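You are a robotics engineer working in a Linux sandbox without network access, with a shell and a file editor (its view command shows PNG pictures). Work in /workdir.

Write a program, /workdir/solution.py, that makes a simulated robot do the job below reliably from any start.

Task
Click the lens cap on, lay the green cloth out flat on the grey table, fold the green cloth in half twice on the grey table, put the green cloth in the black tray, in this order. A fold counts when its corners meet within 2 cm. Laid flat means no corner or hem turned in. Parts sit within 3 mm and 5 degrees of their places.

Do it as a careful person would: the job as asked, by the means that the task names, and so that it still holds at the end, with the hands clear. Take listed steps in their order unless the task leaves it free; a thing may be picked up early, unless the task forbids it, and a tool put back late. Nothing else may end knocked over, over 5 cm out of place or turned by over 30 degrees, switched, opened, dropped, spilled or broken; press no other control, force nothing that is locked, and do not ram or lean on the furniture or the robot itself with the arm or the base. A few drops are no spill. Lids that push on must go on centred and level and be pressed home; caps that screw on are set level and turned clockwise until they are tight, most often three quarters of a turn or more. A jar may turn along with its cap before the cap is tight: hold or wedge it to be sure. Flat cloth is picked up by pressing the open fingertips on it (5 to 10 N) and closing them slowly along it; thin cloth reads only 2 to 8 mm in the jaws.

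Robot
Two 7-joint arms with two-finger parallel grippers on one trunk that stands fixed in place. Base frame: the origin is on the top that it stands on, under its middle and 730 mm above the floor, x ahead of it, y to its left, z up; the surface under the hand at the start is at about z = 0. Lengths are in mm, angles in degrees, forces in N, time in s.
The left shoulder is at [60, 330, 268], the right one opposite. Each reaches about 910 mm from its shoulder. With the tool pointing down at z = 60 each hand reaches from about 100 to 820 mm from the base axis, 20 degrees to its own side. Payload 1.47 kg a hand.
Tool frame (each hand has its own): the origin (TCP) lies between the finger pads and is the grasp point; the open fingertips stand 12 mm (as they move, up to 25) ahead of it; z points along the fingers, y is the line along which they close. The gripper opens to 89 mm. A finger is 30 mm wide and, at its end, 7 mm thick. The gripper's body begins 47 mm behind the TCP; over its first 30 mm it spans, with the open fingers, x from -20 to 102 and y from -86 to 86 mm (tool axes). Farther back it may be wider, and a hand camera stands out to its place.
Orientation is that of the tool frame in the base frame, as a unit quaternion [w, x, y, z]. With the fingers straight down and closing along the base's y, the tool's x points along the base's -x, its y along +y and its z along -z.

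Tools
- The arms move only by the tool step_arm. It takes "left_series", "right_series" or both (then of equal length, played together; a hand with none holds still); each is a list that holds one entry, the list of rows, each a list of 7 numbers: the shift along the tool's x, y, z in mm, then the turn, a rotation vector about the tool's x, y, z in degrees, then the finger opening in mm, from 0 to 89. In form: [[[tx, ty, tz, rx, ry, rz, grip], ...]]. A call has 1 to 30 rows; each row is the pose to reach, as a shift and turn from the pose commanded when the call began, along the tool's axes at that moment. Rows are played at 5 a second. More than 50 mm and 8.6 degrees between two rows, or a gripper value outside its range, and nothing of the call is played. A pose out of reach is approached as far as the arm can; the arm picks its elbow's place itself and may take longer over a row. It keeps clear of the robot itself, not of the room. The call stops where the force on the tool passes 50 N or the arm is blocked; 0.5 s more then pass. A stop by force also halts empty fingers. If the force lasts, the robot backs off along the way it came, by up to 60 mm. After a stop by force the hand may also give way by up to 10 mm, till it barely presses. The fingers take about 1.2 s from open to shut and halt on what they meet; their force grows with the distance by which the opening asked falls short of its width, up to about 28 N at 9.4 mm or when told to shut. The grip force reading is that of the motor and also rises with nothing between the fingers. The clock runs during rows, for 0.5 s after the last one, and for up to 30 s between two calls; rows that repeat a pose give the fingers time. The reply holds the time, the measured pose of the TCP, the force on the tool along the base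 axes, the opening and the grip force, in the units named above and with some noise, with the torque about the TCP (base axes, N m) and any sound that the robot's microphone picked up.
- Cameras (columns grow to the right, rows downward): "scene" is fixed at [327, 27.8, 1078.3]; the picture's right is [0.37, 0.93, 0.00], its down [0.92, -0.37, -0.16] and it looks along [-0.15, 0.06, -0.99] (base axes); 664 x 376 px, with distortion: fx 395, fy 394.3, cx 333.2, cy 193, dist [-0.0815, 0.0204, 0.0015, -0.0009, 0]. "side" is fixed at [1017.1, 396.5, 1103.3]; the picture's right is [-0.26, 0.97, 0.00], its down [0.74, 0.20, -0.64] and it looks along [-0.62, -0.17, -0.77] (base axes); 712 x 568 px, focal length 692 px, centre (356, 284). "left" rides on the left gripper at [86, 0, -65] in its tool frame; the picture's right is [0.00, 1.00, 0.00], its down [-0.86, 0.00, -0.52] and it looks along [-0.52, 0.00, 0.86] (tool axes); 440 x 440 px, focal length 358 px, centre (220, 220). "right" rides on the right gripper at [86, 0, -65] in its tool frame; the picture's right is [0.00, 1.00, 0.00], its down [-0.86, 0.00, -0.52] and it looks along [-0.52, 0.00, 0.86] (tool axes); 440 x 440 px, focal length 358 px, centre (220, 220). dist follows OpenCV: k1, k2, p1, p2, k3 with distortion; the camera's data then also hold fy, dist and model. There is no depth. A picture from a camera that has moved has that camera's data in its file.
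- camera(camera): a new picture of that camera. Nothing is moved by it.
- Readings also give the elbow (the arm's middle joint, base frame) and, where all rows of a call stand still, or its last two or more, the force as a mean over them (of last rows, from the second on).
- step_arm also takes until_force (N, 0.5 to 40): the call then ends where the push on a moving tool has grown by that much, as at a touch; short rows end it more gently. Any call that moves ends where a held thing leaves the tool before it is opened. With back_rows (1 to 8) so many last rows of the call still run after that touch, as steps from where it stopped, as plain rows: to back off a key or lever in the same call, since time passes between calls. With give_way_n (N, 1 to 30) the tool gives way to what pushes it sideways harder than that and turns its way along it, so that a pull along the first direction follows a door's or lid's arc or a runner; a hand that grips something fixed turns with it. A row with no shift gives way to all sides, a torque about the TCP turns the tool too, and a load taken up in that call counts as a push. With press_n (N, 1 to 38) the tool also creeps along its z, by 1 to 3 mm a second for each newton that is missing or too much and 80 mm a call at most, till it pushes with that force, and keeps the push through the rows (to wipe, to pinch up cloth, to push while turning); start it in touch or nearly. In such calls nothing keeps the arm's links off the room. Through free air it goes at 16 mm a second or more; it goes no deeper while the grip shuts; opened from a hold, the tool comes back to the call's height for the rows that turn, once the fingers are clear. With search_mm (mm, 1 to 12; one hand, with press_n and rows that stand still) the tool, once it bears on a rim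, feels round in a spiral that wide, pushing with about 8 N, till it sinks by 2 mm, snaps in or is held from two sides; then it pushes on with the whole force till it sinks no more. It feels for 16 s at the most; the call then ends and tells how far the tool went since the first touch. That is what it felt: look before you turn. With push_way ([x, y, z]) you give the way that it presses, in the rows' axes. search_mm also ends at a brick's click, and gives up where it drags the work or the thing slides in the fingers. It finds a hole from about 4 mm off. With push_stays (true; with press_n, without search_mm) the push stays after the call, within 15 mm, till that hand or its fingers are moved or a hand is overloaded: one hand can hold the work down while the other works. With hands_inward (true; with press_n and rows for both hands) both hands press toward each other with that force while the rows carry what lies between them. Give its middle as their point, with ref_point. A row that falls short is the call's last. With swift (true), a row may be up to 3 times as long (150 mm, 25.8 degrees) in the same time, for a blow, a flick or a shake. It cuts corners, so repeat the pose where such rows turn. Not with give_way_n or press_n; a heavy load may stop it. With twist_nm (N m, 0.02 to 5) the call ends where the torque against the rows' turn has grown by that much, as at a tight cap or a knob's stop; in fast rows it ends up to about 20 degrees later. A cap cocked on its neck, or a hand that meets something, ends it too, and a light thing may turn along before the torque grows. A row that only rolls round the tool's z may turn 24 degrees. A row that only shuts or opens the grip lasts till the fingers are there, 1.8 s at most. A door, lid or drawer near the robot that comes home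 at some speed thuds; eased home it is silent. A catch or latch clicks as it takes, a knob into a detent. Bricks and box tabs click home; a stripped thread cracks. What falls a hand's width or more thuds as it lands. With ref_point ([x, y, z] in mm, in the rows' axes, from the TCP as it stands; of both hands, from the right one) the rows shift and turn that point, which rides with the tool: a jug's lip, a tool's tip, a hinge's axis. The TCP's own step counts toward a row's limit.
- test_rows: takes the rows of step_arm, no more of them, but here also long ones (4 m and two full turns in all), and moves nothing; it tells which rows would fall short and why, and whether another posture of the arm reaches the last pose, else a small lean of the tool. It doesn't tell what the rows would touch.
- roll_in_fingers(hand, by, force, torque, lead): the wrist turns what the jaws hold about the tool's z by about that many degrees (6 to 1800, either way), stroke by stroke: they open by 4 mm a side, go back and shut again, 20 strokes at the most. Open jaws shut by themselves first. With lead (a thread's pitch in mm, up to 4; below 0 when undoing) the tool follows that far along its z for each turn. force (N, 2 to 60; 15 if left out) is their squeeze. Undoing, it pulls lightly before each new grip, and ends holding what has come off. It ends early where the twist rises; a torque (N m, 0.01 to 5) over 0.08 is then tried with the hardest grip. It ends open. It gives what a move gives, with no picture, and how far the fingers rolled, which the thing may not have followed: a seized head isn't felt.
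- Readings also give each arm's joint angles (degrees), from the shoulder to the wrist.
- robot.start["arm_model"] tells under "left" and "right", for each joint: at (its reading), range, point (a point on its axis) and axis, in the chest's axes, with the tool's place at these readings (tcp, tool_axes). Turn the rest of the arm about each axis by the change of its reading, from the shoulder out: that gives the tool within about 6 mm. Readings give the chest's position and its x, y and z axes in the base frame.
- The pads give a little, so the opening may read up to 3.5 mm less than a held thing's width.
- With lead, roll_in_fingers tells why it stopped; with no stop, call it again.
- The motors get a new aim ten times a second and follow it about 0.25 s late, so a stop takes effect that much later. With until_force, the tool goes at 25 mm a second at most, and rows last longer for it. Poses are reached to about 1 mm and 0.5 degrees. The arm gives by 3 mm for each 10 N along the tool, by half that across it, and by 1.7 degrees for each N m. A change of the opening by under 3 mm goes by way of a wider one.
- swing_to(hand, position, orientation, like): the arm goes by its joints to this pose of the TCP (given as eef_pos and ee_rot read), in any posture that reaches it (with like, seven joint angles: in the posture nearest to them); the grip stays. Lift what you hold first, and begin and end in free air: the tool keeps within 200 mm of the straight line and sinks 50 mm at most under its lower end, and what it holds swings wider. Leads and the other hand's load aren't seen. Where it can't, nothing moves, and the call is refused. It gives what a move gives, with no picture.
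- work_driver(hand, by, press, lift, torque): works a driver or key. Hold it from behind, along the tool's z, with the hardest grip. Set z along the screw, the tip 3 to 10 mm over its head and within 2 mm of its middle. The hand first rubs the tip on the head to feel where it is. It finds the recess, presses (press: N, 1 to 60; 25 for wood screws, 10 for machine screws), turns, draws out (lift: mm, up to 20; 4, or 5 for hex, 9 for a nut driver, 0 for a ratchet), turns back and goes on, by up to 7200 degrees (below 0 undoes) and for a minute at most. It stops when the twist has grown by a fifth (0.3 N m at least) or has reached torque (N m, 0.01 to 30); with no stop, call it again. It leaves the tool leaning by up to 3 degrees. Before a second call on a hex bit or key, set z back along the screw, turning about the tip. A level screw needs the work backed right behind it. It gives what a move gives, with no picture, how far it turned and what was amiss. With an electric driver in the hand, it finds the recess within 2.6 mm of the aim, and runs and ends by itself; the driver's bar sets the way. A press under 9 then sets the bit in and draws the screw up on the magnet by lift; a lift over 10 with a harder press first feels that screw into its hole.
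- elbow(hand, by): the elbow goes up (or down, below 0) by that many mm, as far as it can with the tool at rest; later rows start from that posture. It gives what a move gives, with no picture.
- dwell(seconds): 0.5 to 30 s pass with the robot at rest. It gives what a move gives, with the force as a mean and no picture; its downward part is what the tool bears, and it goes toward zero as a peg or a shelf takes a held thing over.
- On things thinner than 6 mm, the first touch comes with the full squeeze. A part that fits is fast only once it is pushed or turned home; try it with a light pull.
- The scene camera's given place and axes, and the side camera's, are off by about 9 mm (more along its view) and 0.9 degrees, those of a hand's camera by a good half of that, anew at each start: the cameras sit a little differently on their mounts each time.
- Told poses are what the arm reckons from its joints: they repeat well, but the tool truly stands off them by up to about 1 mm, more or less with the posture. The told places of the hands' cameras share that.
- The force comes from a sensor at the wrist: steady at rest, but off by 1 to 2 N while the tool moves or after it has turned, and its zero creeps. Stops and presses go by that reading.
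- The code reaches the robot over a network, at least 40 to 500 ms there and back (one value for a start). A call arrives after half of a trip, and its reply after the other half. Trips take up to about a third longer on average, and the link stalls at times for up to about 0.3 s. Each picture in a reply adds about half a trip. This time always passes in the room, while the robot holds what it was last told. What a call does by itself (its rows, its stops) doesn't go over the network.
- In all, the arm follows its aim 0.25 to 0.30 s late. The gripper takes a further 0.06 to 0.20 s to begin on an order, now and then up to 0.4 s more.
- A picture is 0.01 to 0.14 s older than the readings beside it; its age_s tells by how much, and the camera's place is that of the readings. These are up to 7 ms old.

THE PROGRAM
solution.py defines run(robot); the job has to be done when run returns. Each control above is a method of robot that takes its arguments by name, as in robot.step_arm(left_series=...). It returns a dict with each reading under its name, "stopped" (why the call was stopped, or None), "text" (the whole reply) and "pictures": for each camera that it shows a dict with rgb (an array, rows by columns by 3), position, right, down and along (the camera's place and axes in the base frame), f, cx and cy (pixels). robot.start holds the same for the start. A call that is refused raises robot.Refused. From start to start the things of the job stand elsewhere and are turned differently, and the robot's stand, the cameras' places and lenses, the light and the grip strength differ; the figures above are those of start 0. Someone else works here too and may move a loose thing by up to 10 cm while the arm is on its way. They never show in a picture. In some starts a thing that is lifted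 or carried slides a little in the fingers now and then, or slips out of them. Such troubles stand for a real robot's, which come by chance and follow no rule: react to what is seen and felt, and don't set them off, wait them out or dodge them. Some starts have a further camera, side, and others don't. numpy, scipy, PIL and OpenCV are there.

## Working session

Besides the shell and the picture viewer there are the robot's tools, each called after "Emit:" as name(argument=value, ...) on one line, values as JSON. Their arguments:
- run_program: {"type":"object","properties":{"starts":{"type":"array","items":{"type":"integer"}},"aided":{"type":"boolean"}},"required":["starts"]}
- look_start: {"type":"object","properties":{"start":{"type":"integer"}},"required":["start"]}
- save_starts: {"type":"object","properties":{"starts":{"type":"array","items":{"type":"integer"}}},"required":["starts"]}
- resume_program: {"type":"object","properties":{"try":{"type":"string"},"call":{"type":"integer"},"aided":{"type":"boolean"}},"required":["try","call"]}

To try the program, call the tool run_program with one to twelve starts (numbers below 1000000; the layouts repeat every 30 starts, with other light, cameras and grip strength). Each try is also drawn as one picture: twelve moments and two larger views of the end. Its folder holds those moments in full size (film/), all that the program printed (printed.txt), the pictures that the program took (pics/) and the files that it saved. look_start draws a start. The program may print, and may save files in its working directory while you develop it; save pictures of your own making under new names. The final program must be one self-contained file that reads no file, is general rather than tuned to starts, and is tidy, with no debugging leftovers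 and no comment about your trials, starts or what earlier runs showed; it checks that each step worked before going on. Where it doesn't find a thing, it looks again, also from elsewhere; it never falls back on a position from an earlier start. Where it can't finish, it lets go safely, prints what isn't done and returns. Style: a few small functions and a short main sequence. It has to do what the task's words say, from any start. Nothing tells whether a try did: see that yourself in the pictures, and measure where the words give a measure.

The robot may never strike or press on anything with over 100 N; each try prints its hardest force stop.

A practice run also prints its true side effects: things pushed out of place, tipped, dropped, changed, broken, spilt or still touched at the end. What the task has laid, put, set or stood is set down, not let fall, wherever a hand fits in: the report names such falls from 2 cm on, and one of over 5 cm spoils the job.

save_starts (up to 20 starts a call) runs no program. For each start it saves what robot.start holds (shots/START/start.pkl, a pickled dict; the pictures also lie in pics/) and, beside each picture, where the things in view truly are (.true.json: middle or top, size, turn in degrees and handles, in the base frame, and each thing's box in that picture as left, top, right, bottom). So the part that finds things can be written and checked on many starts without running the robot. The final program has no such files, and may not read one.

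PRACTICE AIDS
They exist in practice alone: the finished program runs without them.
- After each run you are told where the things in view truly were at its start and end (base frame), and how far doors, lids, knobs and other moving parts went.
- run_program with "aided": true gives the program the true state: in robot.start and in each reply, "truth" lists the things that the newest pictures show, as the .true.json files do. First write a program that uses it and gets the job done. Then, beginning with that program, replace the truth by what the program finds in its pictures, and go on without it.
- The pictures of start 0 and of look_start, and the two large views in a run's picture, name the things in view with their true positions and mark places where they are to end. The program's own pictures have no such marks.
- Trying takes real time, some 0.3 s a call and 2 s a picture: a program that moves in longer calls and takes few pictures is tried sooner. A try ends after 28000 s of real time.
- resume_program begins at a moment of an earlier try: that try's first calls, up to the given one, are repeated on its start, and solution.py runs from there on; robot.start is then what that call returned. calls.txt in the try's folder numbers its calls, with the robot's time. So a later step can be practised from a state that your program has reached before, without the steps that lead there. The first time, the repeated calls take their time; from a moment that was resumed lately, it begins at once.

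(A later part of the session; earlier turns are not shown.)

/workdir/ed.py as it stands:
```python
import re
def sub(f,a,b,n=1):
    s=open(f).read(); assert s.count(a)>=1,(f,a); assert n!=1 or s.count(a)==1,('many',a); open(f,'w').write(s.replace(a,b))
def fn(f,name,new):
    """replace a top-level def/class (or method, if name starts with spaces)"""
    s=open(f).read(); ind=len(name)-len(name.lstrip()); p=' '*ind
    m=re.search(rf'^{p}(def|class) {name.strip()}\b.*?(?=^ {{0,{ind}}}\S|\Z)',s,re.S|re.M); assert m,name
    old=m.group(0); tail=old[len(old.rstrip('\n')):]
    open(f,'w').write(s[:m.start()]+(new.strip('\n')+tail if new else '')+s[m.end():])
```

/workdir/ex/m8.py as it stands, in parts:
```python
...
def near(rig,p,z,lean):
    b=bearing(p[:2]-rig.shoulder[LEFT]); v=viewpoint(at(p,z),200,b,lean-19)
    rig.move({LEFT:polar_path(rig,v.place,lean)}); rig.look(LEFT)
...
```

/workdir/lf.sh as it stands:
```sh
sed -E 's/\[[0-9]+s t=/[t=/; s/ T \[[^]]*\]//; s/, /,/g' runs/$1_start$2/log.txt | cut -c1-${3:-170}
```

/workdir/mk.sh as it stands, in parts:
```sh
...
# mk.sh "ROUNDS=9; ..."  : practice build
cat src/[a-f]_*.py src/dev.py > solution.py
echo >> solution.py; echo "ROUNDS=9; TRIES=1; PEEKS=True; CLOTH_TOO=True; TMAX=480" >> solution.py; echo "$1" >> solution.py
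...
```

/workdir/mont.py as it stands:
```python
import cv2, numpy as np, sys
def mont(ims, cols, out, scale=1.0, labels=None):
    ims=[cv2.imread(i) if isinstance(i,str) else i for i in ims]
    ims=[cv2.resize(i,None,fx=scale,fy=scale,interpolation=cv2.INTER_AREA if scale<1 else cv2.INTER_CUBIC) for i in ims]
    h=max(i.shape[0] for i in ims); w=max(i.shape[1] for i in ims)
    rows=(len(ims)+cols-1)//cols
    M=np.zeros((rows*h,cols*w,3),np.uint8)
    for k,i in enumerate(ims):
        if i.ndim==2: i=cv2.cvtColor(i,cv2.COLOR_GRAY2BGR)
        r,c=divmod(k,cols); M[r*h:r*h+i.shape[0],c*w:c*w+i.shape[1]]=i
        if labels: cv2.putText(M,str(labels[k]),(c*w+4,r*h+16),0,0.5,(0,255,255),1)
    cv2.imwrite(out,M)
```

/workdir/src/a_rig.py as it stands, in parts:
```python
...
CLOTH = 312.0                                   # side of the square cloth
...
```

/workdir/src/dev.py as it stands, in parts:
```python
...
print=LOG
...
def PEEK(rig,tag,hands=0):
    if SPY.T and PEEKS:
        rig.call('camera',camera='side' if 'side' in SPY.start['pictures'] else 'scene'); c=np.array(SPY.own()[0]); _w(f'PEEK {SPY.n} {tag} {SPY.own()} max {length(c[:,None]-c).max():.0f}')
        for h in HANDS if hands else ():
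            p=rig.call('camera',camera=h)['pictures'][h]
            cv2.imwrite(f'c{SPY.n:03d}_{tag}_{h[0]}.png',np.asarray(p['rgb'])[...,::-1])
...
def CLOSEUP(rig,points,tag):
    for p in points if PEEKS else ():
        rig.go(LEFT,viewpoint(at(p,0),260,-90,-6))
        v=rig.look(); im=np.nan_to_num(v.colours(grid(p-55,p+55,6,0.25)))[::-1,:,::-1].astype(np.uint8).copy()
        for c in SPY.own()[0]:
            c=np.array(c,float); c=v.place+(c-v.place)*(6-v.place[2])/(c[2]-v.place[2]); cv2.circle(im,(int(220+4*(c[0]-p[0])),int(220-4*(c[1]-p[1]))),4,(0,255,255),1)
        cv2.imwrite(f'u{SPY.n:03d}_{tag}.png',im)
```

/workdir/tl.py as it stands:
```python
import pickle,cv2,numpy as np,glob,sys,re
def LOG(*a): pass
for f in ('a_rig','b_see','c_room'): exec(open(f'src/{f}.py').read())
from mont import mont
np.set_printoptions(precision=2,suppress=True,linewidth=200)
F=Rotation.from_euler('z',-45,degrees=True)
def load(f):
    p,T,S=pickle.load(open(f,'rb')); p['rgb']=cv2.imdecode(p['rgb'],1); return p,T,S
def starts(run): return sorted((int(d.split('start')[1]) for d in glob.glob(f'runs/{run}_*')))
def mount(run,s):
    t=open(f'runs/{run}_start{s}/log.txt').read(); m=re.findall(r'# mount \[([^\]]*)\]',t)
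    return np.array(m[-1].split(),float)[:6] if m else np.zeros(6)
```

```bash
cd /workdir; python3 - <<'E'
from ed import *
import re
e='src/e_cloth.py'
s=open(e).read(); s=re.sub(r"; CLOSEUP\(.*","",s); open(e,'w').write(s)
fn('src/dev.py','CLOSEUP','')
E
bash lf.sh 031 48 260 | sed -n '/^19 /,/^28 /p'; for s in 50 51 53 44; do echo == $s; sed -n '/ flat sp/,$p' runs/031_start$s/log.txt | grep -E "^(CLOTH|PEEK|# (gaps|edge|rect))" | sed -E 's/, /,/g' | cut -c1-150; done
```

```text
19 cam left
20  >> left hand would fall short: row 1 (row 1: the arm would meet the robot's body; short by 21.0 mm and 11.0 degrees; no clear posture reaches the last pose from here)
21  >> left hand would fall short: row 1 (row 1: the arm would meet the robot's body; short by 31.0 mm and 20.0 degrees; no clear posture reaches the last pose from here)
22  >> every row is in reach
23 [t=36.9] left [303.8,76.2,100.7] F [0.3,-0.6,-0.5] gap 74.2 0.0 q [30,-39,27,171,2,75,-29] E [213,329,524] 
24 cam left
25 [t=38.3] left [303.9,76.1,99.8] F [0.5,-0.6,-0.4] gap 74.2 0.0 q [30,-39,27,171,2,74,-29] E [213,327,525] 
25  >> left hand out of reach,approached as far as the arm can: row 1 (row 1: the arm would meet the robot's body; short by 16.0 mm and 0.0 degrees)
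26 [t=39.3] left [303.9,76.1,99.9] F [0.0,0.1,0.0] gap 74.2 0.1 q [30,-39,27,171,2,74,-29] E [213,327,525] {'until_force': 4}
26  >> left hand out of reach,approached as far as the arm can: row 1 (row 1: the arm would meet the robot's body; short by 36.0 mm and 0.0 degrees)
27 [t=40.9] left [303.9,76.1,99.9] F [0.0,0.1,0.0] gap 74.2 0.1 q [30,-39,27,171,2,74,-29] E [213,327,525] 
# Trying again: the fingers met something
28 [t=44.1] left [514.6,22.7,513.6] F [0.2,-0.1,-0.1] gap 74.2 0.0 q [-9,-34,0,102,0,101,0] E [180,260,541] {'hand': 'left'}
== 50
CLOTH 185 t=389 flat sp 0.99 | ([[610,-10,12],[583,-316,8],[278,-293,1],[304,8,13]],0.97,18.0) 
# edge [[-177.2,51.7],[128.6,26.4]] 4.7
CLOTH 194 t=406 fold-edge sp 0.98 | ([[606,-32,13],[609,-343,5],[301,-344,-1],[303,-40,14]],0.97,19.0) [303,304,308,311,431,437]
# edge [[-153.4,1.9],[153.4,3.2]] -0.2
PEEK 197 under ([[606,-32,13],[609,-343,5],[301,-344,-1],[303,-40,14]],0.97,19.0) max 437
PEEK 199 clamped ([[607,-37,12],[606,-334,24],[303,-342,22],[302,-47,14]],0.95,24.0) max 431
# gaps 2.1 2.1 F [-0.  2.  4.] [-0.  0.  0.]
PEEK 203 down ([[606,-28,21],[605,-47,23],[301,-53,28],[302,-30,15]],0.49,28.0) max 306
# gaps 2.1 2.1
CLOTH 209 t=436 fold1 sp 0.50 | ([[608,-21,8],[605,-35,8],[301,-35,16],[300,-27,9]],0.5,16.0) [11,14,304,305,307,308]
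# rect [154,156,307,316] 4 5
# edge [[-85.3,323.0],[-87.0,169.4]] 90.6
CLOTH 222 t=462 fold-edge sp 0.50 | ([[301,-36,8],[314,-40,9],[310,-346,15],[302,-346,9]],0.5,15.0) [10,14,306,306,310,310]
# edge [[-85.1,3.3],[68.5,-1.1]] 1.6
PEEK 225 under ([[301,-37,9],[315,-40,9],[315,-346,16],[305,-346,11]],0.5,16.0) max 309
PEEK 227 clamped ([[308,-41,9],[322,-45,9],[317,-343,27],[302,-342,24]],0.49,30.0) max 303
# gaps 8.8 2.4 F [-0.  2.  1.] [-0. -0.  0.]
PEEK 231 down ([[307,-28,8],[320,-31,6],[325,-56,34],[308,-57,32]],0.25,36.0) max 42
# gaps 9.1 2.8
CLOTH 237 t=493 fold2 sp 0.25 | ([[308,-15,6],[321,-18,4],[321,-21,11],[304,-30,10]],0.27,28.0) [8,13,15,16,19,22]
# rect [151,156,158,161] 6 5
# edge [[-80.7,334.8],[-82.9,178.4]] 90.8
CLOTH 246 t=511 fold-edge sp 0.25 | ([[298,-345,4],[303,-332,4],[305,-334,10],[314,-351,7]],0.26,26.0) [7,14,14,17,19,22]
# edge [[-83.2,5.2],[73.0,-3.4]] 3.2
CLOTH 253 t=522 fold-edge sp 0.25 | ([[305,-354,0],[308,-340,2],[311,-342,7],[322,-359,3]],0.26,26.0) [6,14,15,18,21,24]
# edge [[-76.8,-2.5],[79.6,-0.8]] -0.6
PEEK 258 under ([[305,-354,0],[308,-340,2],[311,-342,7],[322,-359,2]],0.26,26.0) max 24
PEEK 260 clamped ([[310,-346,29],[311,-339,20],[315,-340,24],[327,-349,42]],0.24,42.0) max 29
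# gaps 4.9 6.3 F [0. 2. 4.] [-0.  1.  3.]
PEEK 265 hung ([[43,-169,198],[44,-168,187],[48,-167,190],[61,-165,210]],0.08,210.0) max 29
# gaps 3.8 5.2
PEEK 267 laid ([[47,-243,83],[48,-240,71],[52,-240,75],[64,-240,94]],0.18,94.0) max 28
CLOTH 273 t=562 tray sp 0.27 | ([[57,-305,9],[54,-289,7],[59,-289,14],[75,-305,12]],0.26,33.0) [9,16,17,18,23,27]
# rect [161,163,163,163] 6 5
== 51
CLOTH 172 t=335 flat sp 1.01 | ([[296,-322,1],[302,-6,2],[610,-8,7],[608,-321,1]],0.98,7.0) 
# edge [[-162.1,22.5],[151.8,24.1]] -0.3
CLOTH 181 t=352 fold-edge sp 1.00 | ([[301,-346,-3],[305,-30,2],[616,-32,7],[614,-346,-1]],0.98,7.0) [311,313,314,316,442,445]
# edge [[-155.8,-1.3],[158.1,2.0]] -0.6
PEEK 184 under ([[301,-346,-3],[305,-30,2],[616,-32,7],[614,-346,-1]],0.98,7.0) max 445
PEEK 186 clamped ([[307,-344,26],[303,-37,2],[617,-37,7],[612,-342,22]],0.97,26.0) max 437
# gaps 2.0 2.0 F [ 1. -1.  4.] [ 0.  0. -0.]
PEEK 190 down ([[310,-57,34],[303,-33,2],[614,-25,12],[614,-52,28]],0.5,34.0) max 313
# gaps 2.0 2.0
CLOTH 196 t=382 fold1 sp 0.51 | ([[306,-36,8],[303,-33,2],[614,-23,9],[614,-31,9]],0.5,16.0) [7,8,308,308,311,311]
# rect [154,156,311,317] 3 4
# edge [[-81.4,311.7],[-81.4,156.0]] 90.0
CLOTH 209 t=407 fold-edge sp 0.50 | ([[305,-349,3],[302,-350,-3],[293,-37,8],[301,-39,9]],0.5,16.0) [7,8,310,311,312,313]
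# edge [[-79.2,-0.3],[76.6,-0.4]] 0.1
PEEK 212 under ([[305,-349,3],[302,-350,-3],[293,-37,8],[301,-39,9]],0.5,15.0) max 313
PEEK 214 clamped ([[310,-342,25],[306,-343,24],[297,-41,8],[304,-42,9]],0.49,25.0) max 303
# gaps 3.1 2.8 F [ 1. -2.  3.] [-0.  0.  1.]
PEEK 218 down ([[298,-60,32],[294,-61,33],[298,-28,10],[305,-30,13]],0.26,33.0) max 40
# gaps 3.1 2.8
CLOTH 224 t=436 fold2 sp 0.26 | ([[294,-21,7],[290,-24,11],[298,-13,6],[305,-11,6]],0.27,18.0) [6,7,9,14,15,20]
# rect [154,158,162,164] 11 8
# edge [[-94.7,340.8],[-102.0,182.6]] 92.6
CLOTH 234 t=453 fold-edge sp 0.26 | ([[262,-263,7],[262,-288,4],[262,-249,1],[262,-255,27]],0.27,27.0) [15,22,25,27,39,40]
# edge [[-143.7,84.8],[-22.3,-16.8]] 39.9
CLOTH 242 t=467 fold-edge sp 0.27 | ([[322,-349,-4],[339,-363,-4],[310,-343,-6],[310,-342,6]],0.28,22.0) [12,14,17,22,35,37]
# edge [[-72.1,-5.0],[86.0,3.4]] -3.0
CLOTH 249 t=477 fold-edge sp 0.27 | ([[312,-343,-2],[327,-359,0],[301,-336,-4],[301,-332,7]],0.27,21.0) [12,13,18,22,35,38]
# edge [[-82.8,2.5],[75.4,-5.4]] 2.8
CLOTH 256 t=490 fold-edge sp 0.27 | ([[318,-346,-3],[335,-361,-1],[306,-340,-6],[306,-337,6]],0.27,22.0) [12,14,17,23,36,38]
# edge [[-76.1,-2.1],[82.1,3.3]] -2.0
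PEEK 261 under ([[318,-346,-3],[335,-361,-2],[306,-340,-6],[306,-337,6]],0.27,21.0) max 38
PEEK 263 clamped ([[322,-346,30],[342,-353,41],[310,-341,21],[310,-337,19]],0.25,41.0) max 42
# gaps 5.3 4.5 F [ 0. -1.  5.] [-0.  1.  4.]
PEEK 268 hung ([[77,-161,197],[97,-162,210],[65,-161,188],[64,-158,183]],0.07,210.0) max 43
# gaps 4.8 3.9
PEEK 270 laid ([[78,-281,37],[98,-285,50],[66,-280,28],[66,-275,23]],0.22,50.0) max 43
CLOTH 276 t=527 tray sp 0.27 | ([[75,-305,5],[91,-316,10],[64,-301,5],[64,-295,11]],0.26,34.0) [8,12,16,20,31,34]
# rect [159,162,163,172] 20 15
== 53
CLOTH 112 t=240 flat sp 1.00 | ([[300,0,12],[299,-309,1],[614,-306,1],[603,8,1]],0.97,15.0) 
# edge [[-155.5,38.6],[156.9,40.6]] -0.4
CLOTH 121 t=259 fold-edge sp 0.99 | ([[302,-36,11],[299,-347,-2],[614,-346,-5],[607,-33,1]],0.97,15.0) [305,311,313,315,440,440]
# edge [[-156.5,2.2],[155.9,-0.2]] 0.4
PEEK 124 under ([[302,-36,11],[299,-347,-2],[614,-346,-5],[607,-33,1]],0.97,15.0) max 440
PEEK 126 clamped ([[303,-40,12],[304,-342,22],[611,-344,25],[610,-38,1]],0.96,25.0) max 433
# gaps 2.0 2.0 F [-1. -2.  2.] [ 0.  1. -1.]
PEEK 130 down ([[303,-39,12],[302,-60,27],[608,-57,29],[609,-33,1]],0.49,29.0) max 309
# gaps 2.0 1.5
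CLOTH 136 t=292 fold1 sp 0.50 | ([[302,-36,6],[300,-47,4],[610,-35,10],[611,-34,1]],0.5,15.0) [9,11,308,309,310,311]
# rect [152,158,309,317] 4 4
# edge [[-85.1,310.3],[-87.1,158.0]] 90.8
CLOTH 149 t=321 fold-edge sp 0.50 | ([[304,-349,7],[313,-351,3],[298,-40,10],[296,-40,1]],0.5,15.0) [9,10,309,309,311,311]
# edge [[-78.8,0.2],[73.5,0.6]] -0.2
PEEK 152 under ([[304,-349,7],[313,-351,2],[298,-40,10],[296,-40,1]],0.5,15.0) max 311
PEEK 154 clamped ([[308,-346,29],[320,-346,31],[301,-48,10],[301,-47,1]],0.49,31.0) max 301
# gaps 8.8 2.8 F [-2. -1.  1.] [0. 2. 2.]
PEEK 158 down ([[303,-62,37],[315,-60,37],[304,-35,10],[303,-34,1]],0.26,37.0) max 46
# gaps 9.2 2.8
CLOTH 164 t=355 fold2 sp 0.26 | ([[296,-22,7],[313,-13,7],[305,-13,7],[305,-13,1]],0.27,21.0) [6,8,10,13,14,19]
# rect [155,155,158,160] 6 5
# edge [[-83.6,339.1],[-101.1,184.8]] 96.5
CLOTH 173 t=374 fold-edge sp 0.24 | ([[296,-348,2],[288,-330,6],[287,-337,5],[286,-337,1]],0.26,21.0) [4,7,9,15,15,20]
# edge [[-99.0,14.8],[52.2,-20.9]] 13.3
CLOTH 180 t=387 fold-edge sp 0.24 | ([[319,-360,-8],[307,-348,0],[308,-355,-3],[308,-348,-18]],0.26,21.0) [8,13,17,18,19,19]
# edge [[-75.8,-3.8],[79.5,-0.5]] -1.2
PEEK 185 under ([[319,-360,-8],[307,-348,0],[308,-355,-3],[308,-348,-18]],0.26,21.0) max 19
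PEEK 187 clamped ([[331,-356,44],[315,-344,35],[316,-346,35],[311,-345,19]],0.24,44.0) max 34
# gaps 6.4 11.6 F [-2. -0.  3.] [-0.  3.  4.]
PEEK 192 hung ([[90,-162,215],[134,-150,82],[142,-190,90],[146,-209,87]],0.15,215.0) max 147
# gaps 4.3 8.8
PEEK 194 laid ([[86,-286,50],[127,-197,22],[134,-243,10],[146,-247,5]],0.21,50.0) max 102
CLOTH 200 t=431 tray sp 0.24 | ([[100,-310,5],[125,-197,22],[133,-245,9],[146,-247,5]],0.24,43.0) [14,50,57,73,78,117]
# rect [145,153,164,166] 44 33
== 44
CLOTH 115 t=227 flat sp 1.01 | ([[279,-303,1],[303,8,2],[609,-2,2],[591,-317,3]],0.98,10.0) 
# edge [[-175.2,43.1],[136.8,28.5]] 2.7
CLOTH 124 t=245 fold-edge sp 0.99 | ([[299,-339,-12],[305,-33,2],[616,-30,2],[611,-345,2]],0.97,6.0) [306,311,312,315,437,443]
# edge [[-155.7,1.3],[156.6,1.8]] -0.1
PEEK 127 under ([[299,-339,-12],[305,-33,2],[616,-30,2],[611,-345,2]],0.97,6.0) max 443
PEEK 129 clamped ([[305,-335,3],[303,-39,2],[616,-35,2],[606,-340,23]],0.97,23.0) max 432
# gaps 2.0 9.8 F [0. 0. 2.] [ 0. -0. -0.]
PEEK 133 down ([[308,-63,10],[303,-38,2],[615,-27,2],[610,-52,30]],0.49,30.0) max 312
# gaps 2.0 9.8
CLOTH 139 t=276 fold1 sp 0.50 | ([[307,-49,18],[302,-39,2],[615,-27,1],[613,-30,3]],0.49,20.0) [4,20,307,309,311,313]
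# rect [149,154,310,318] 3 3
# edge [[-81.3,312.7],[-81.0,163.6]] 89.9
CLOTH 152 t=305 fold-edge sp 0.49 | ([[322,-348,18],[311,-351,-3],[302,-39,1],[305,-41,3]],0.48,20.0) [4,24,308,310,310,312]
# edge [[-74.0,0.2],[75.1,-0.5]] 0.3
PEEK 155 under ([[322,-348,18],[311,-351,-3],[302,-39,1],[305,-41,3]],0.48,20.0) max 312
PEEK 157 clamped ([[335,-341,27],[317,-346,31],[299,-46,1],[302,-49,3]],0.48,31.0) max 302
# gaps 2.3 3.1 F [-0.  0.  0.] [0. 0. 3.]
PEEK 161 down ([[333,-59,31],[315,-59,37],[296,-28,1],[299,-30,3]],0.25,37.0) max 57
# gaps 2.7 2.7
CLOTH 167 t=337 fold2 sp 0.25 | ([[310,-17,5],[305,-28,15],[297,-16,1],[299,-16,3]],0.26,19.0) [3,11,14,16,18,20]
# rect [153,156,157,159] 3 4
# edge [[-84.0,336.0],[-92.0,183.6]] 93.0
CLOTH 177 t=357 fold-edge sp 0.24 | ([[309,-346,-6],[320,-354,1],[308,-351,-19],[308,-350,-14]],0.25,16.0) [5,9,14,15,20,24]
# edge [[-76.8,-1.0],[75.8,-3.3]] 0.9
PEEK 182 under ([[309,-346,-6],[320,-354,1],[308,-351,-19],[308,-349,-14]],0.25,16.0) max 24
PEEK 184 clamped ([[320,-350,28],[328,-345,38],[315,-346,20],[317,-349,26]],0.24,38.0) max 22
# gaps 4.7 12.5 F [-0.  0.  0.] [ 0. -0.  0.]
PEEK 189 hung ([[83,-163,200],[92,-154,206],[79,-163,192],[80,-162,199]],0.07,206.0) max 21
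# gaps 4.7 12.5
PEEK 191 laid ([[82,-286,38],[91,-279,45],[77,-285,29],[78,-286,36]],0.23,45.0) max 22
CLOTH 197 t=399 tray sp 0.27 | ([[78,-310,10],[88,-314,18],[76,-315,5],[74,-313,7]],0.26,27.0) [3,6,7,13,18,18]
# rect [160,161,162,164] 5 4
```

```bash
cd /workdir; cat > mh.py <<'E'
# mh.py RUN starts glob lo cols scale
import sys,glob,os
from mont import *
def g(im):
    f=im.astype(float); m=(f[...,1]>1.3*f[...,2]+3)&(f[...,1]>1.2*f[...,0]+3)
    return np.clip(f*160/np.median(f[m][:,1]),0,255).astype(np.uint8) if m.any() else im
run=sys.argv[1]
st=sys.argv[2].split(',') if sys.argv[2]!='all' else sorted((d.split('start')[1] for d in glob.glob(f'runs/{run}_*')),key=int)
fs=[f for s in st for f in sorted(glob.glob(f'runs/{run}_start{s}/{sys.argv[3]}'))[int(sys.argv[4]):]]
mont([g(cv2.imread(f)) for f in fs],int(sys.argv[5]),'v/a.png',float(sys.argv[6]),[f.split('start')[1][:-4] for f in fs])
E
python3 mh.py 031 50,51,53,44 'c*.png' -6 6 0.65
```

```text
(no output)
```

View /workdir/v/a.png

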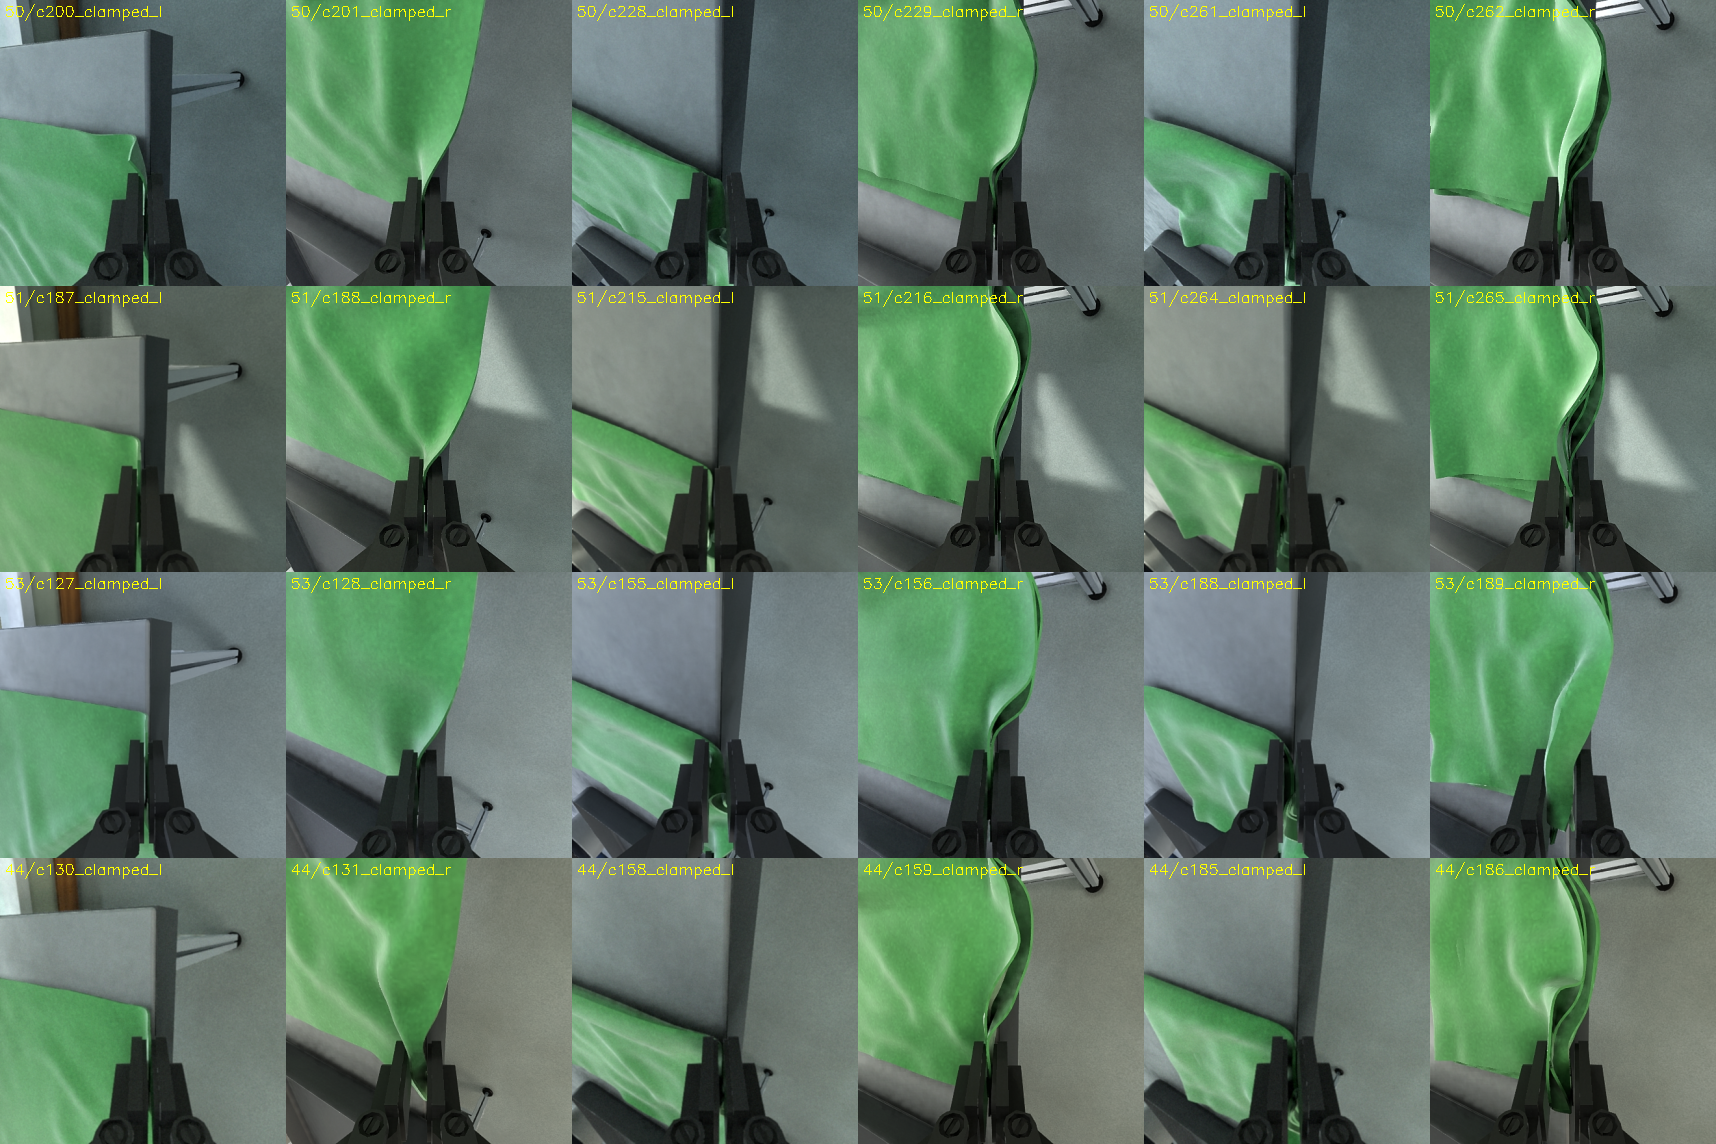

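```bash
cd /workdir; cat > ft.py <<'E'
import sys,glob,re,numpy as np
np.set_printoptions(linewidth=200)
rows={1:[],2:[]}
for run in sys.argv[1].split(','):
  for d in sorted(glob.glob(f'runs/{run}_*')):
    st={}
    for l in open(d+'/log.txt'):
        m=re.match(r'(PEEK \d+ (\S+)|CLOTH \d+ \S+ (\S+).*\|) \((\[\[.*\]\])',l)
        g=re.match(r'# gaps (\S+) (\S+) F',l)
        if g: gaps=g.groups()
        if not m: continue
        tag=m[2] or m[3]; c=np.array(eval(m[4]),float); st[tag]=c
        if tag in('fold1','fold2'):
            u=st['under']; o=np.argsort(u[:,1]); near=sorted(o[:2],key=lambda i:u[i,0]); far=sorted(o[2:],key=lambda i:u[i,0])
            groups=[([near[0]],[far[0]]),([near[1]],[far[1]])] if tag=='fold1' else [(near,far)]
            r=[]
            for n,f in groups:
                r+=[-325.3-u[n,1].mean(),u[n,2].min(),(st['clamped']-u)[f,1].mean(),(st['down']-u)[f,1].mean(),(c-u)[f,1].mean(),*(c[n].mean(0)-c[f].mean(0))]
            rows[int(tag[-1])].append((d[5:],gaps,r))
for k in rows:
    print('fold',k,'  over droop | far dy: clamped down end | err x y z')
    for d,g,r in rows[k]+[('mean',('',''),np.mean([x[2] for x in rows[k]],0)),('sd',('',''),np.std([x[2] for x in rows[k]],0))]:
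        print(f'{d:13s} {g[0]:>4} {g[1]:>4} ',' '.join(f'{v:4.0f}'+(' |' if i%8 in(1,4) else ' ||' if i%8==7 else '') for i,v in enumerate(r)))
E
python3 ft.py 031; cat > lm.py <<'E'
from tl import *
import re
for d in sorted(glob.glob(f'runs/{sys.argv[1]}_*')):
    last={}; o=[]
    for f in sorted(glob.glob(d+'/p*.pkl')):
        p,T,S=pickle.load(open(f,'rb'))
        for name in ('camera lens','black tray'):
            if name in T:
                c=F.apply(T[name]['centre'])[:2].round().astype(int)
                if name not in last or abs(c-last[name]).max()>3: o.append(f"{name[-4:]}@{f.split('/p')[1][:3]}{c.tolist()}"); last[name]=c
    q=[(int(m[2].split(',')[3]),m[1]) for m in re.finditer(r'(\d+) \[.*?\] left .* q \[(.*?)\]',open(d+'/log.txt').read())]
    print(d[5:],*o,'minq4',min(q))
E
python3 lm.py 031; grep -A1 -B2 "^266  >>" runs/031_start50/log.txt | cut -c1-330
```

```text
fold 1   over droop | far dy: clamped down end | err x y z
031_start42    2.0  2.0    21   -3 |   -5   -1    2 |    2   -6    1 ||   22   -4 |   -3   10    8 |    0  -15    4 ||
031_start43    2.2  2.2    21    2 |   -3    1   15 |    3   -5   -4 ||   23   -7 |   -3   10   10 |    1   -9    2 ||
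031_start44    2.0  9.8    14  -12 |   -6   -5   -6 |    5  -10   16 ||   20    2 |   -5    3    3 |   -2   -3    2 ||
031_start45    1.9  1.9    21   -2 |   -7    2    2 |    9   -3    8 ||   21    8 |   -4   11   11 |   -3  -14    2 ||
031_start46    1.9  1.9    22    0 |   -5    3    4 |    5   -4    0 ||   20  -12 |   -6    7    8 |    1   -9   12 ||
031_start47    2.0  2.0    21   -3 |   -7   -3   -2 |    8   -6    4 ||   23   -6 |   -5    3    3 |    4   -6    7 ||
031_start49    2.0  2.0    21   -4 |   -6    4    4 |    4   -2    3 ||   23   -4 |   -5    1    2 |    4   -3    5 ||
031_start50    2.1  2.1    19   -1 |   -7   10   13 |    1   -8    7 ||   18    5 |   -5    4   11 |   -3  -14    0 ||
031_start51    2.0  2.0    21   -3 |   -7   -3   -3 |    3   -3    6 ||   21   -1 |   -5    7    9 |    0   -8    0 ||
031_start52    2.0  2.0    14   -9 |   -5   -3   -3 |    1    0    6 ||   21   -2 |   -2    8    8 |    0   -7    2 ||
031_start53    2.0  2.0    22   -2 |   -4   -3    0 |   -2  -11   -2 ||   21   -5 |   -5    0   -1 |   -1   -1    9 ||
mean                       19   -3 |   -6    0    2 |    4   -5    4 ||   21   -2 |   -4    6    7 |    0   -8    4 ||
sd                          3    4 |    1    4    6 |    3    3    5 ||    1    5 |    1    4    4 |    2    5    4 ||
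fold 2   over droop | far dy: clamped down end | err x y z
031_start42    2.5  2.8    23   -1 |   -5    4    4 |   -4   -6    4 ||
031_start43    2.5  2.9    20    9 |   -4   10   10 |   -1    0    2 ||
031_start44    2.3  3.1    24   -3 |   -8   11   24 |   10   -6    8 ||
031_start45    3.0  4.4    20   -2 |   -7    4    6 |    0   -0    8 ||
031_start46    2.9  2.9    26   -6 |   -6    8   10 |   -3   -2    4 ||
031_start47    2.3  2.6    24   -1 |   -4    8   22 |    0   -4    4 ||
031_start49    2.8  2.8    24    1 |   -2    9   14 |   -3   -6    5 ||
031_start50    8.8  2.4    21   11 |   -4    9   22 |   -2   -9    6 ||
031_start51    3.1  2.8    24   -3 |   -4    9   26 |  -10  -10    3 ||
031_start52    2.4  2.7    23   -4 |   -3    8    8 |   -6   -3    2 ||
031_start53    8.8  2.8    25    2 |   -8    6   27 |   -0   -4    3 ||
mean                       23    0 |   -5    8   16 |   -2   -5    4 ||
sd                          2    5 |    2    2    8 |    5    3    2 ||
031_start42 lens@003[267, -8] tray@003[486, -169] tray@057[122, -233] lens@206[266, 8] tray@252[489, -170] minq4 (43, '167')
031_start43 lens@003[304, 37] tray@003[395, -161] tray@071[121, -230] lens@225[303, 59] tray@263[395, -158] minq4 (44, '156')
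031_start44 lens@003[431, 211] tray@003[453, -156] tray@073[123, -233] tray@206[454, -154] minq4 (53, '98')
031_start45 lens@003[172, 103] tray@003[371, -114] tray@059[121, -233] tray@383[368, -111] minq4 (52, '305')
031_start46 lens@003[266, 76] tray@003[347, -169] tray@055[121, -234] tray@084[279, -134] tray@092[119, -233] tray@224[350, -169] minq4 (51, '117')
031_start47 lens@003[445, 127] tray@003[393, -168] tray@055[122, -233] tray@216[394, -166] minq4 (53, '125')
031_start48 lens@003[410, 83] tray@003[433, -129] minq4 (75, '6')
031_start49 lens@003[338, 66] tray@003[397, -170] tray@057[122, -231] tray@226[395, -168] minq4 (53, '127')
031_start50 lens@003[235, 47] tray@003[453, -139] tray@055[122, -233] tray@113[103, -240] tray@282[454, -137] minq4 (53, '198')
031_start51 lens@003[436, 66] tray@003[429, -134] tray@055[122, -235] tray@285[427, -132] minq4 (52, '155')
031_start52 lens@003[278, -26] tray@003[479, -163] tray@057[122, -230] lens@145[276, -15] lens@151[264, 3] tray@190[481, -160] minq4 (46, '112')
031_start53 lens@003[305, 80] tray@003[372, -130] tray@055[124, -234] tray@209[371, -128] minq4 (51, '153')
266 [2108s t=551.0] left [194.0, -239.8, 79.5] F [0.3, 0.6, -0.2] T [-0.04, 0.04, -0.01] gap 3.8 28.1 q [28, 10, 24, 132, 7, 41, 96] E [283, 90, 548] 
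266 [2108s t=551.0] right [60.5, -241.1, 81.1] F [0.4, 0.1, 0.0] T [-0.01, 0.05, 0.01] gap 5.2 3.8 q [93, -93, -80, 181, -92, 76, 48] E [-348, -529, 264] 
266  >> right hand out of reach, approached as far as the arm can: row 12 (row 12: the arm would meet the robot's body; short by 5.0 mm and 0.0 degrees)
267 cam side
```

```bash
cd /workdir && ls && wc -l src/*.py && cat mk.sh && cat src/a_rig.py
```

```text
dv.py
ed.py
ex
ft.py
kin.py
lf.sh
lg.py
lm.py
mc.py
mcl.py
md.py
md0.py
mg.py
mh.py
mk.sh
mont.py
mp.py
mt.py
old
pics
pk.py
rs.sh
runs
shots
sm.py
solution.py
src
st.py
start0
t1.py
t10.py
t11.py
t2.py
t3.py
t4.py
t5.py
t6.py
t7.py
t8.py
t9.py
tl.py
v
  209 src/a_rig.py
  232 src/b_see.py
  140 src/c_room.py
  147 src/d_cap.py
   71 src/dev.py
  396 src/e_cloth.py
   40 src/f_main.py
 1235 total
#!/usr/bin/env bash
# mk.sh "ROUNDS=9; ..."  : practice build
cat src/[a-f]_*.py src/dev.py > solution.py
echo >> solution.py; echo "ROUNDS=9; TRIES=1; PEEKS=True; CLOTH_TOO=True; TMAX=480" >> solution.py; echo "$1" >> solution.py
python3 -c "import solution"
"""Cap the lens, then spread the green cloth, fold it twice and put it in the tray.

The tray takes up the part of the table that both hands reach, so it is slid aside for the
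work on the cloth and slid back at the end. Everything is seen with the left hand's camera.

Places are in the table frame: the base frame turned about z until x runs along the table's
long edge, toward the end with the tray. Lengths are in mm, angles in degrees.
"""
from collections import namedtuple
from itertools import chain, combinations, permutations

import cv2
import numpy as np
from scipy import ndimage, optimize
from scipy.spatial.transform import Rotation, Slerp

LEFT, RIGHT = HANDS = ("left", "right")
SIDE = {LEFT: 1, RIGHT: -1}
OPEN, SHUT = 89.0, 0.0
TIP = 24.5                                      # shut fingertips ahead of the TCP
CAMERA_PLACE = np.array([86.0, 0.0, -65.0])     # in the tool frame
MOUNT_PLAY = np.array([4, 4, 8, 0.4, 0.4, 0.4])  # usual shift and turn of the camera on its mount
OVERHEAD = 600.0                                # height of the camera for an overview
REACH = 705.0                                   # from the shoulder, with the tool upright
CLOTH = 312.0                                   # side of the square cloth
NIP = 32.0                                      # opening with which cloth is pinched up
FLAP = 24.0                                     # how far a hem juts over the table's edge to be gripped
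SCOOP = 30.0                                    # lean of the fingers that go under it
TRAY, TRAY_HEIGHT, TRAY_FLOOR = np.array([274.0, 234.0]), 30.0, 4.0
CAP_PROFILE = ((26.5, 0), (27.5, 2), (27.5, 14), (26.5, 16))        # (radius, height)
LENS_RADIUS, LENS_HEIGHT = 28.0, 54.0
RING_RADIUS, RING_HEIGHT = 27.2, 46.0           # the bright ring round the lens
SEAT = 52.0                                     # height of the cap's rim when it is home
HOVER = 74.0                                    # and when it is carried

Pose = namedtuple("Pose", "place turn grip", defaults=(None, None, None))


class Setback(Exception):
    """A step did not work out."""


def require(condition, otherwise):
    if not condition:
        raise Setback(otherwise)


# ---------------------------------------------------------------- geometry

def unit(angle):
    return np.array([np.cos(np.radians(angle)), np.sin(np.radians(angle))])


def axes(angle):
    return np.array([unit(angle), unit(angle + 90)])


def bearing(vector):
    return np.degrees(np.arctan2(vector[1], vector[0]))


def length(vectors):
    return np.linalg.norm(vectors, axis=-1)


def wrap(angle, period=360.0):
    return (angle + period / 2) % period - period / 2


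def at(point, height):
    return np.array([point[0], point[1], height], float)


def grid(low, high, height=0.0, pitch=1.0):
    """Points of a level plane, as an array indexed [y, x]."""
    x, y = np.meshgrid(np.arange(low[0], high[0], pitch), np.arange(low[1], high[1], pitch))
    return np.stack([x, y, np.full(x.shape, height)], -1)


def circle(radius, angles):
    return np.c_[radius * unit(angles).T, np.zeros(len(angles))]


def outside(offsets, size, yaw=0.0):
    """How far offsets from a rectangle's middle lie outside it; below zero within it."""
    beyond = abs(offsets @ axes(yaw).T) - np.divide(size, 2)
    return length(np.maximum(beyond, 0)) + np.minimum(beyond.max(-1), 0)


def aim(heading, lean=0.0):
    """Tool pointing down, its camera on the side `heading`, the fingers swung that way by `lean`."""
    return Rotation.from_euler("ZYX", [heading, -lean, 180], degrees=True)


def viewpoint(target, distance, heading, slant=0.0):
    """The pose that shows `target` clear of the fingers, the line of sight swung by `slant` to `heading`."""
    turn = aim(heading, 19 + slant)
    return Pose(target - aim(heading, slant).apply([0, 0, distance]) - turn.apply(CAMERA_PLACE), turn)


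# ---------------------------------------------------------------- the robot

class Rig:
    """The robot and its newest readings, in the table frame."""

    def __init__(self, robot):
        self.robot = robot
        self.state = dict(robot.start)
        self.grip = {hand: min(OPEN, self.gap(hand)) for hand in HANDS}
        self.camera_error = np.zeros(6)         # shift and turn of the camera on its mount
        self.use_frame(0.0)

    def use_frame(self, yaw):
        self.frame = Rotation.from_euler("z", -yaw, degrees=True)
        self.ahead = wrap(-yaw)
        self.shoulder = {hand: self.frame.apply([60, SIDE[hand] * 330, 0])[:2] for hand in HANDS}
        self.rest = Pose(at(self.shoulder[RIGHT] + 330 * unit(self.ahead), 300), aim(self.ahead))

    def call(self, tool, **arguments):
        try:
            reply = getattr(self.robot, tool)(**arguments)
        except self.robot.Refused as refusal:
            raise Setback(f"{tool} was refused: {refusal}") from refusal
        self.state.update(reply)
        return reply

    def place(self, hand):
        return self.frame.apply(self.state[hand + "_eef_pos"])

    def turn(self, hand):
        return self.frame * Rotation.from_quat(np.roll(self.state[hand + "_ee_rot"], -1))

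    def gap(self, hand):
        return self.state[hand + "_finger_gap"]

    def holds(self, hand):
        return self.gap(hand) > (1.0 if self.grip[hand] == SHUT else self.grip[hand] + 8)

    def facing(self, point, hand=LEFT):
        return self.ahead + wrap(bearing(point[:2] - self.shoulder[hand]) - self.ahead)

    def view(self, picture):
        return View(picture, self.frame, self.camera_error)

    def look(self):
        return self.view(self.call("camera", camera=LEFT)["pictures"][LEFT])

    def series(self, waypoints):
        """The rows for waypoints, each of which gives a Pose by hand."""
        series = {}
        for hand in waypoints[0]:
            place, back = self.place(hand), self.turn(hand).inv()
            series[hand + "_series"] = [[
                np.r_[back.apply(pose.place - place), (back * pose.turn).as_rotvec(degrees=True),
                      np.clip(pose.grip, SHUT, OPEN)].tolist() for pose in (poses[hand] for poses in waypoints)]]
        return series

    def sample(self, waypoints, step, least):
        """Cut the ways between waypoints into steps. What a Pose leaves out stays as it was."""
        last = {hand: Pose(self.place(hand), self.turn(hand), self.grip[hand]) for hand in waypoints[0]}
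        for poses in waypoints:
            goal = {hand: Pose(*(old if new is None else new for old, new in zip(last[hand], poses[hand])))
                    for hand in poses}
            shift = {hand: goal[hand].place - last[hand].place for hand in poses}
            spin = {hand: (last[hand].turn.inv() * goal[hand].turn).as_rotvec() for hand in poses}
            count = np.ceil(max(max(least, length(shift[hand]) / step, np.degrees(length(spin[hand])) / 7.8)
                                for hand in poses))
            for t in np.arange(1, count + 1) / count:
                yield {hand: Pose(last[hand].place + t * shift[hand],
                                  last[hand].turn * Rotation.from_rotvec(t * spin[hand]),
                                  (1 - t) * last[hand].grip + t * goal[hand].grip) for hand in poses}
            last = goal

    def move(self, *waypoints, step=45.0, least=1, **options):
        """Take the hands through the waypoints together; tells whether they arrived."""
        while True:
            steps = list(self.sample(waypoints, step, least))
            steps, waypoints, step, least = steps[:30], steps[30:], 49.0, 1
            stopped = self.call("step_arm", **self.series(steps), **options)["stopped"]
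            self.grip.update({hand: pose.grip for hand, pose in steps[-1].items()})
            if stopped or not waypoints:
                return not stopped and all(length(self.place(hand) - pose.place) < 8
                                           for hand, pose in steps[-1].items())

    def go(self, hand, *poses, **options):
        return self.move(*({hand: pose} for pose in poses), **options)

    def can_go(self, hand, *poses):
        return "fall short" not in self.call("test_rows", **self.series([{hand: pose} for pose in poses]))["text"]

    def rise(self, height=130.0, hands=HANDS):
        for _ in range(3):
            if low := {hand: Pose(at(self.place(hand), height)) for hand in hands if self.place(hand)[2] < height - 8}:
                self.move(low)

    def swing(self, hand, pose):
        """Go to a pose in free air, if possible by the joints, ending elbow up with the wrist mid-range."""
        back = self.frame.inv()
        facing = self.facing(pose.place, hand) - self.ahead
        if length(self.place(hand) - pose.place) < 3:
            return
        try:
            self.call("swing_to", hand=hand, position=back.apply(pose.place).tolist(),
                      orientation=np.roll((back * pose.turn).as_quat(), 1).tolist(),
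                      like=[float(-SIDE[hand] * facing), -20.0, 0.0, 120.0, 0.0, 80.0, 0.0])
        except Setback:
            require(self.go(hand, pose), f"the {hand} hand is held up")
```

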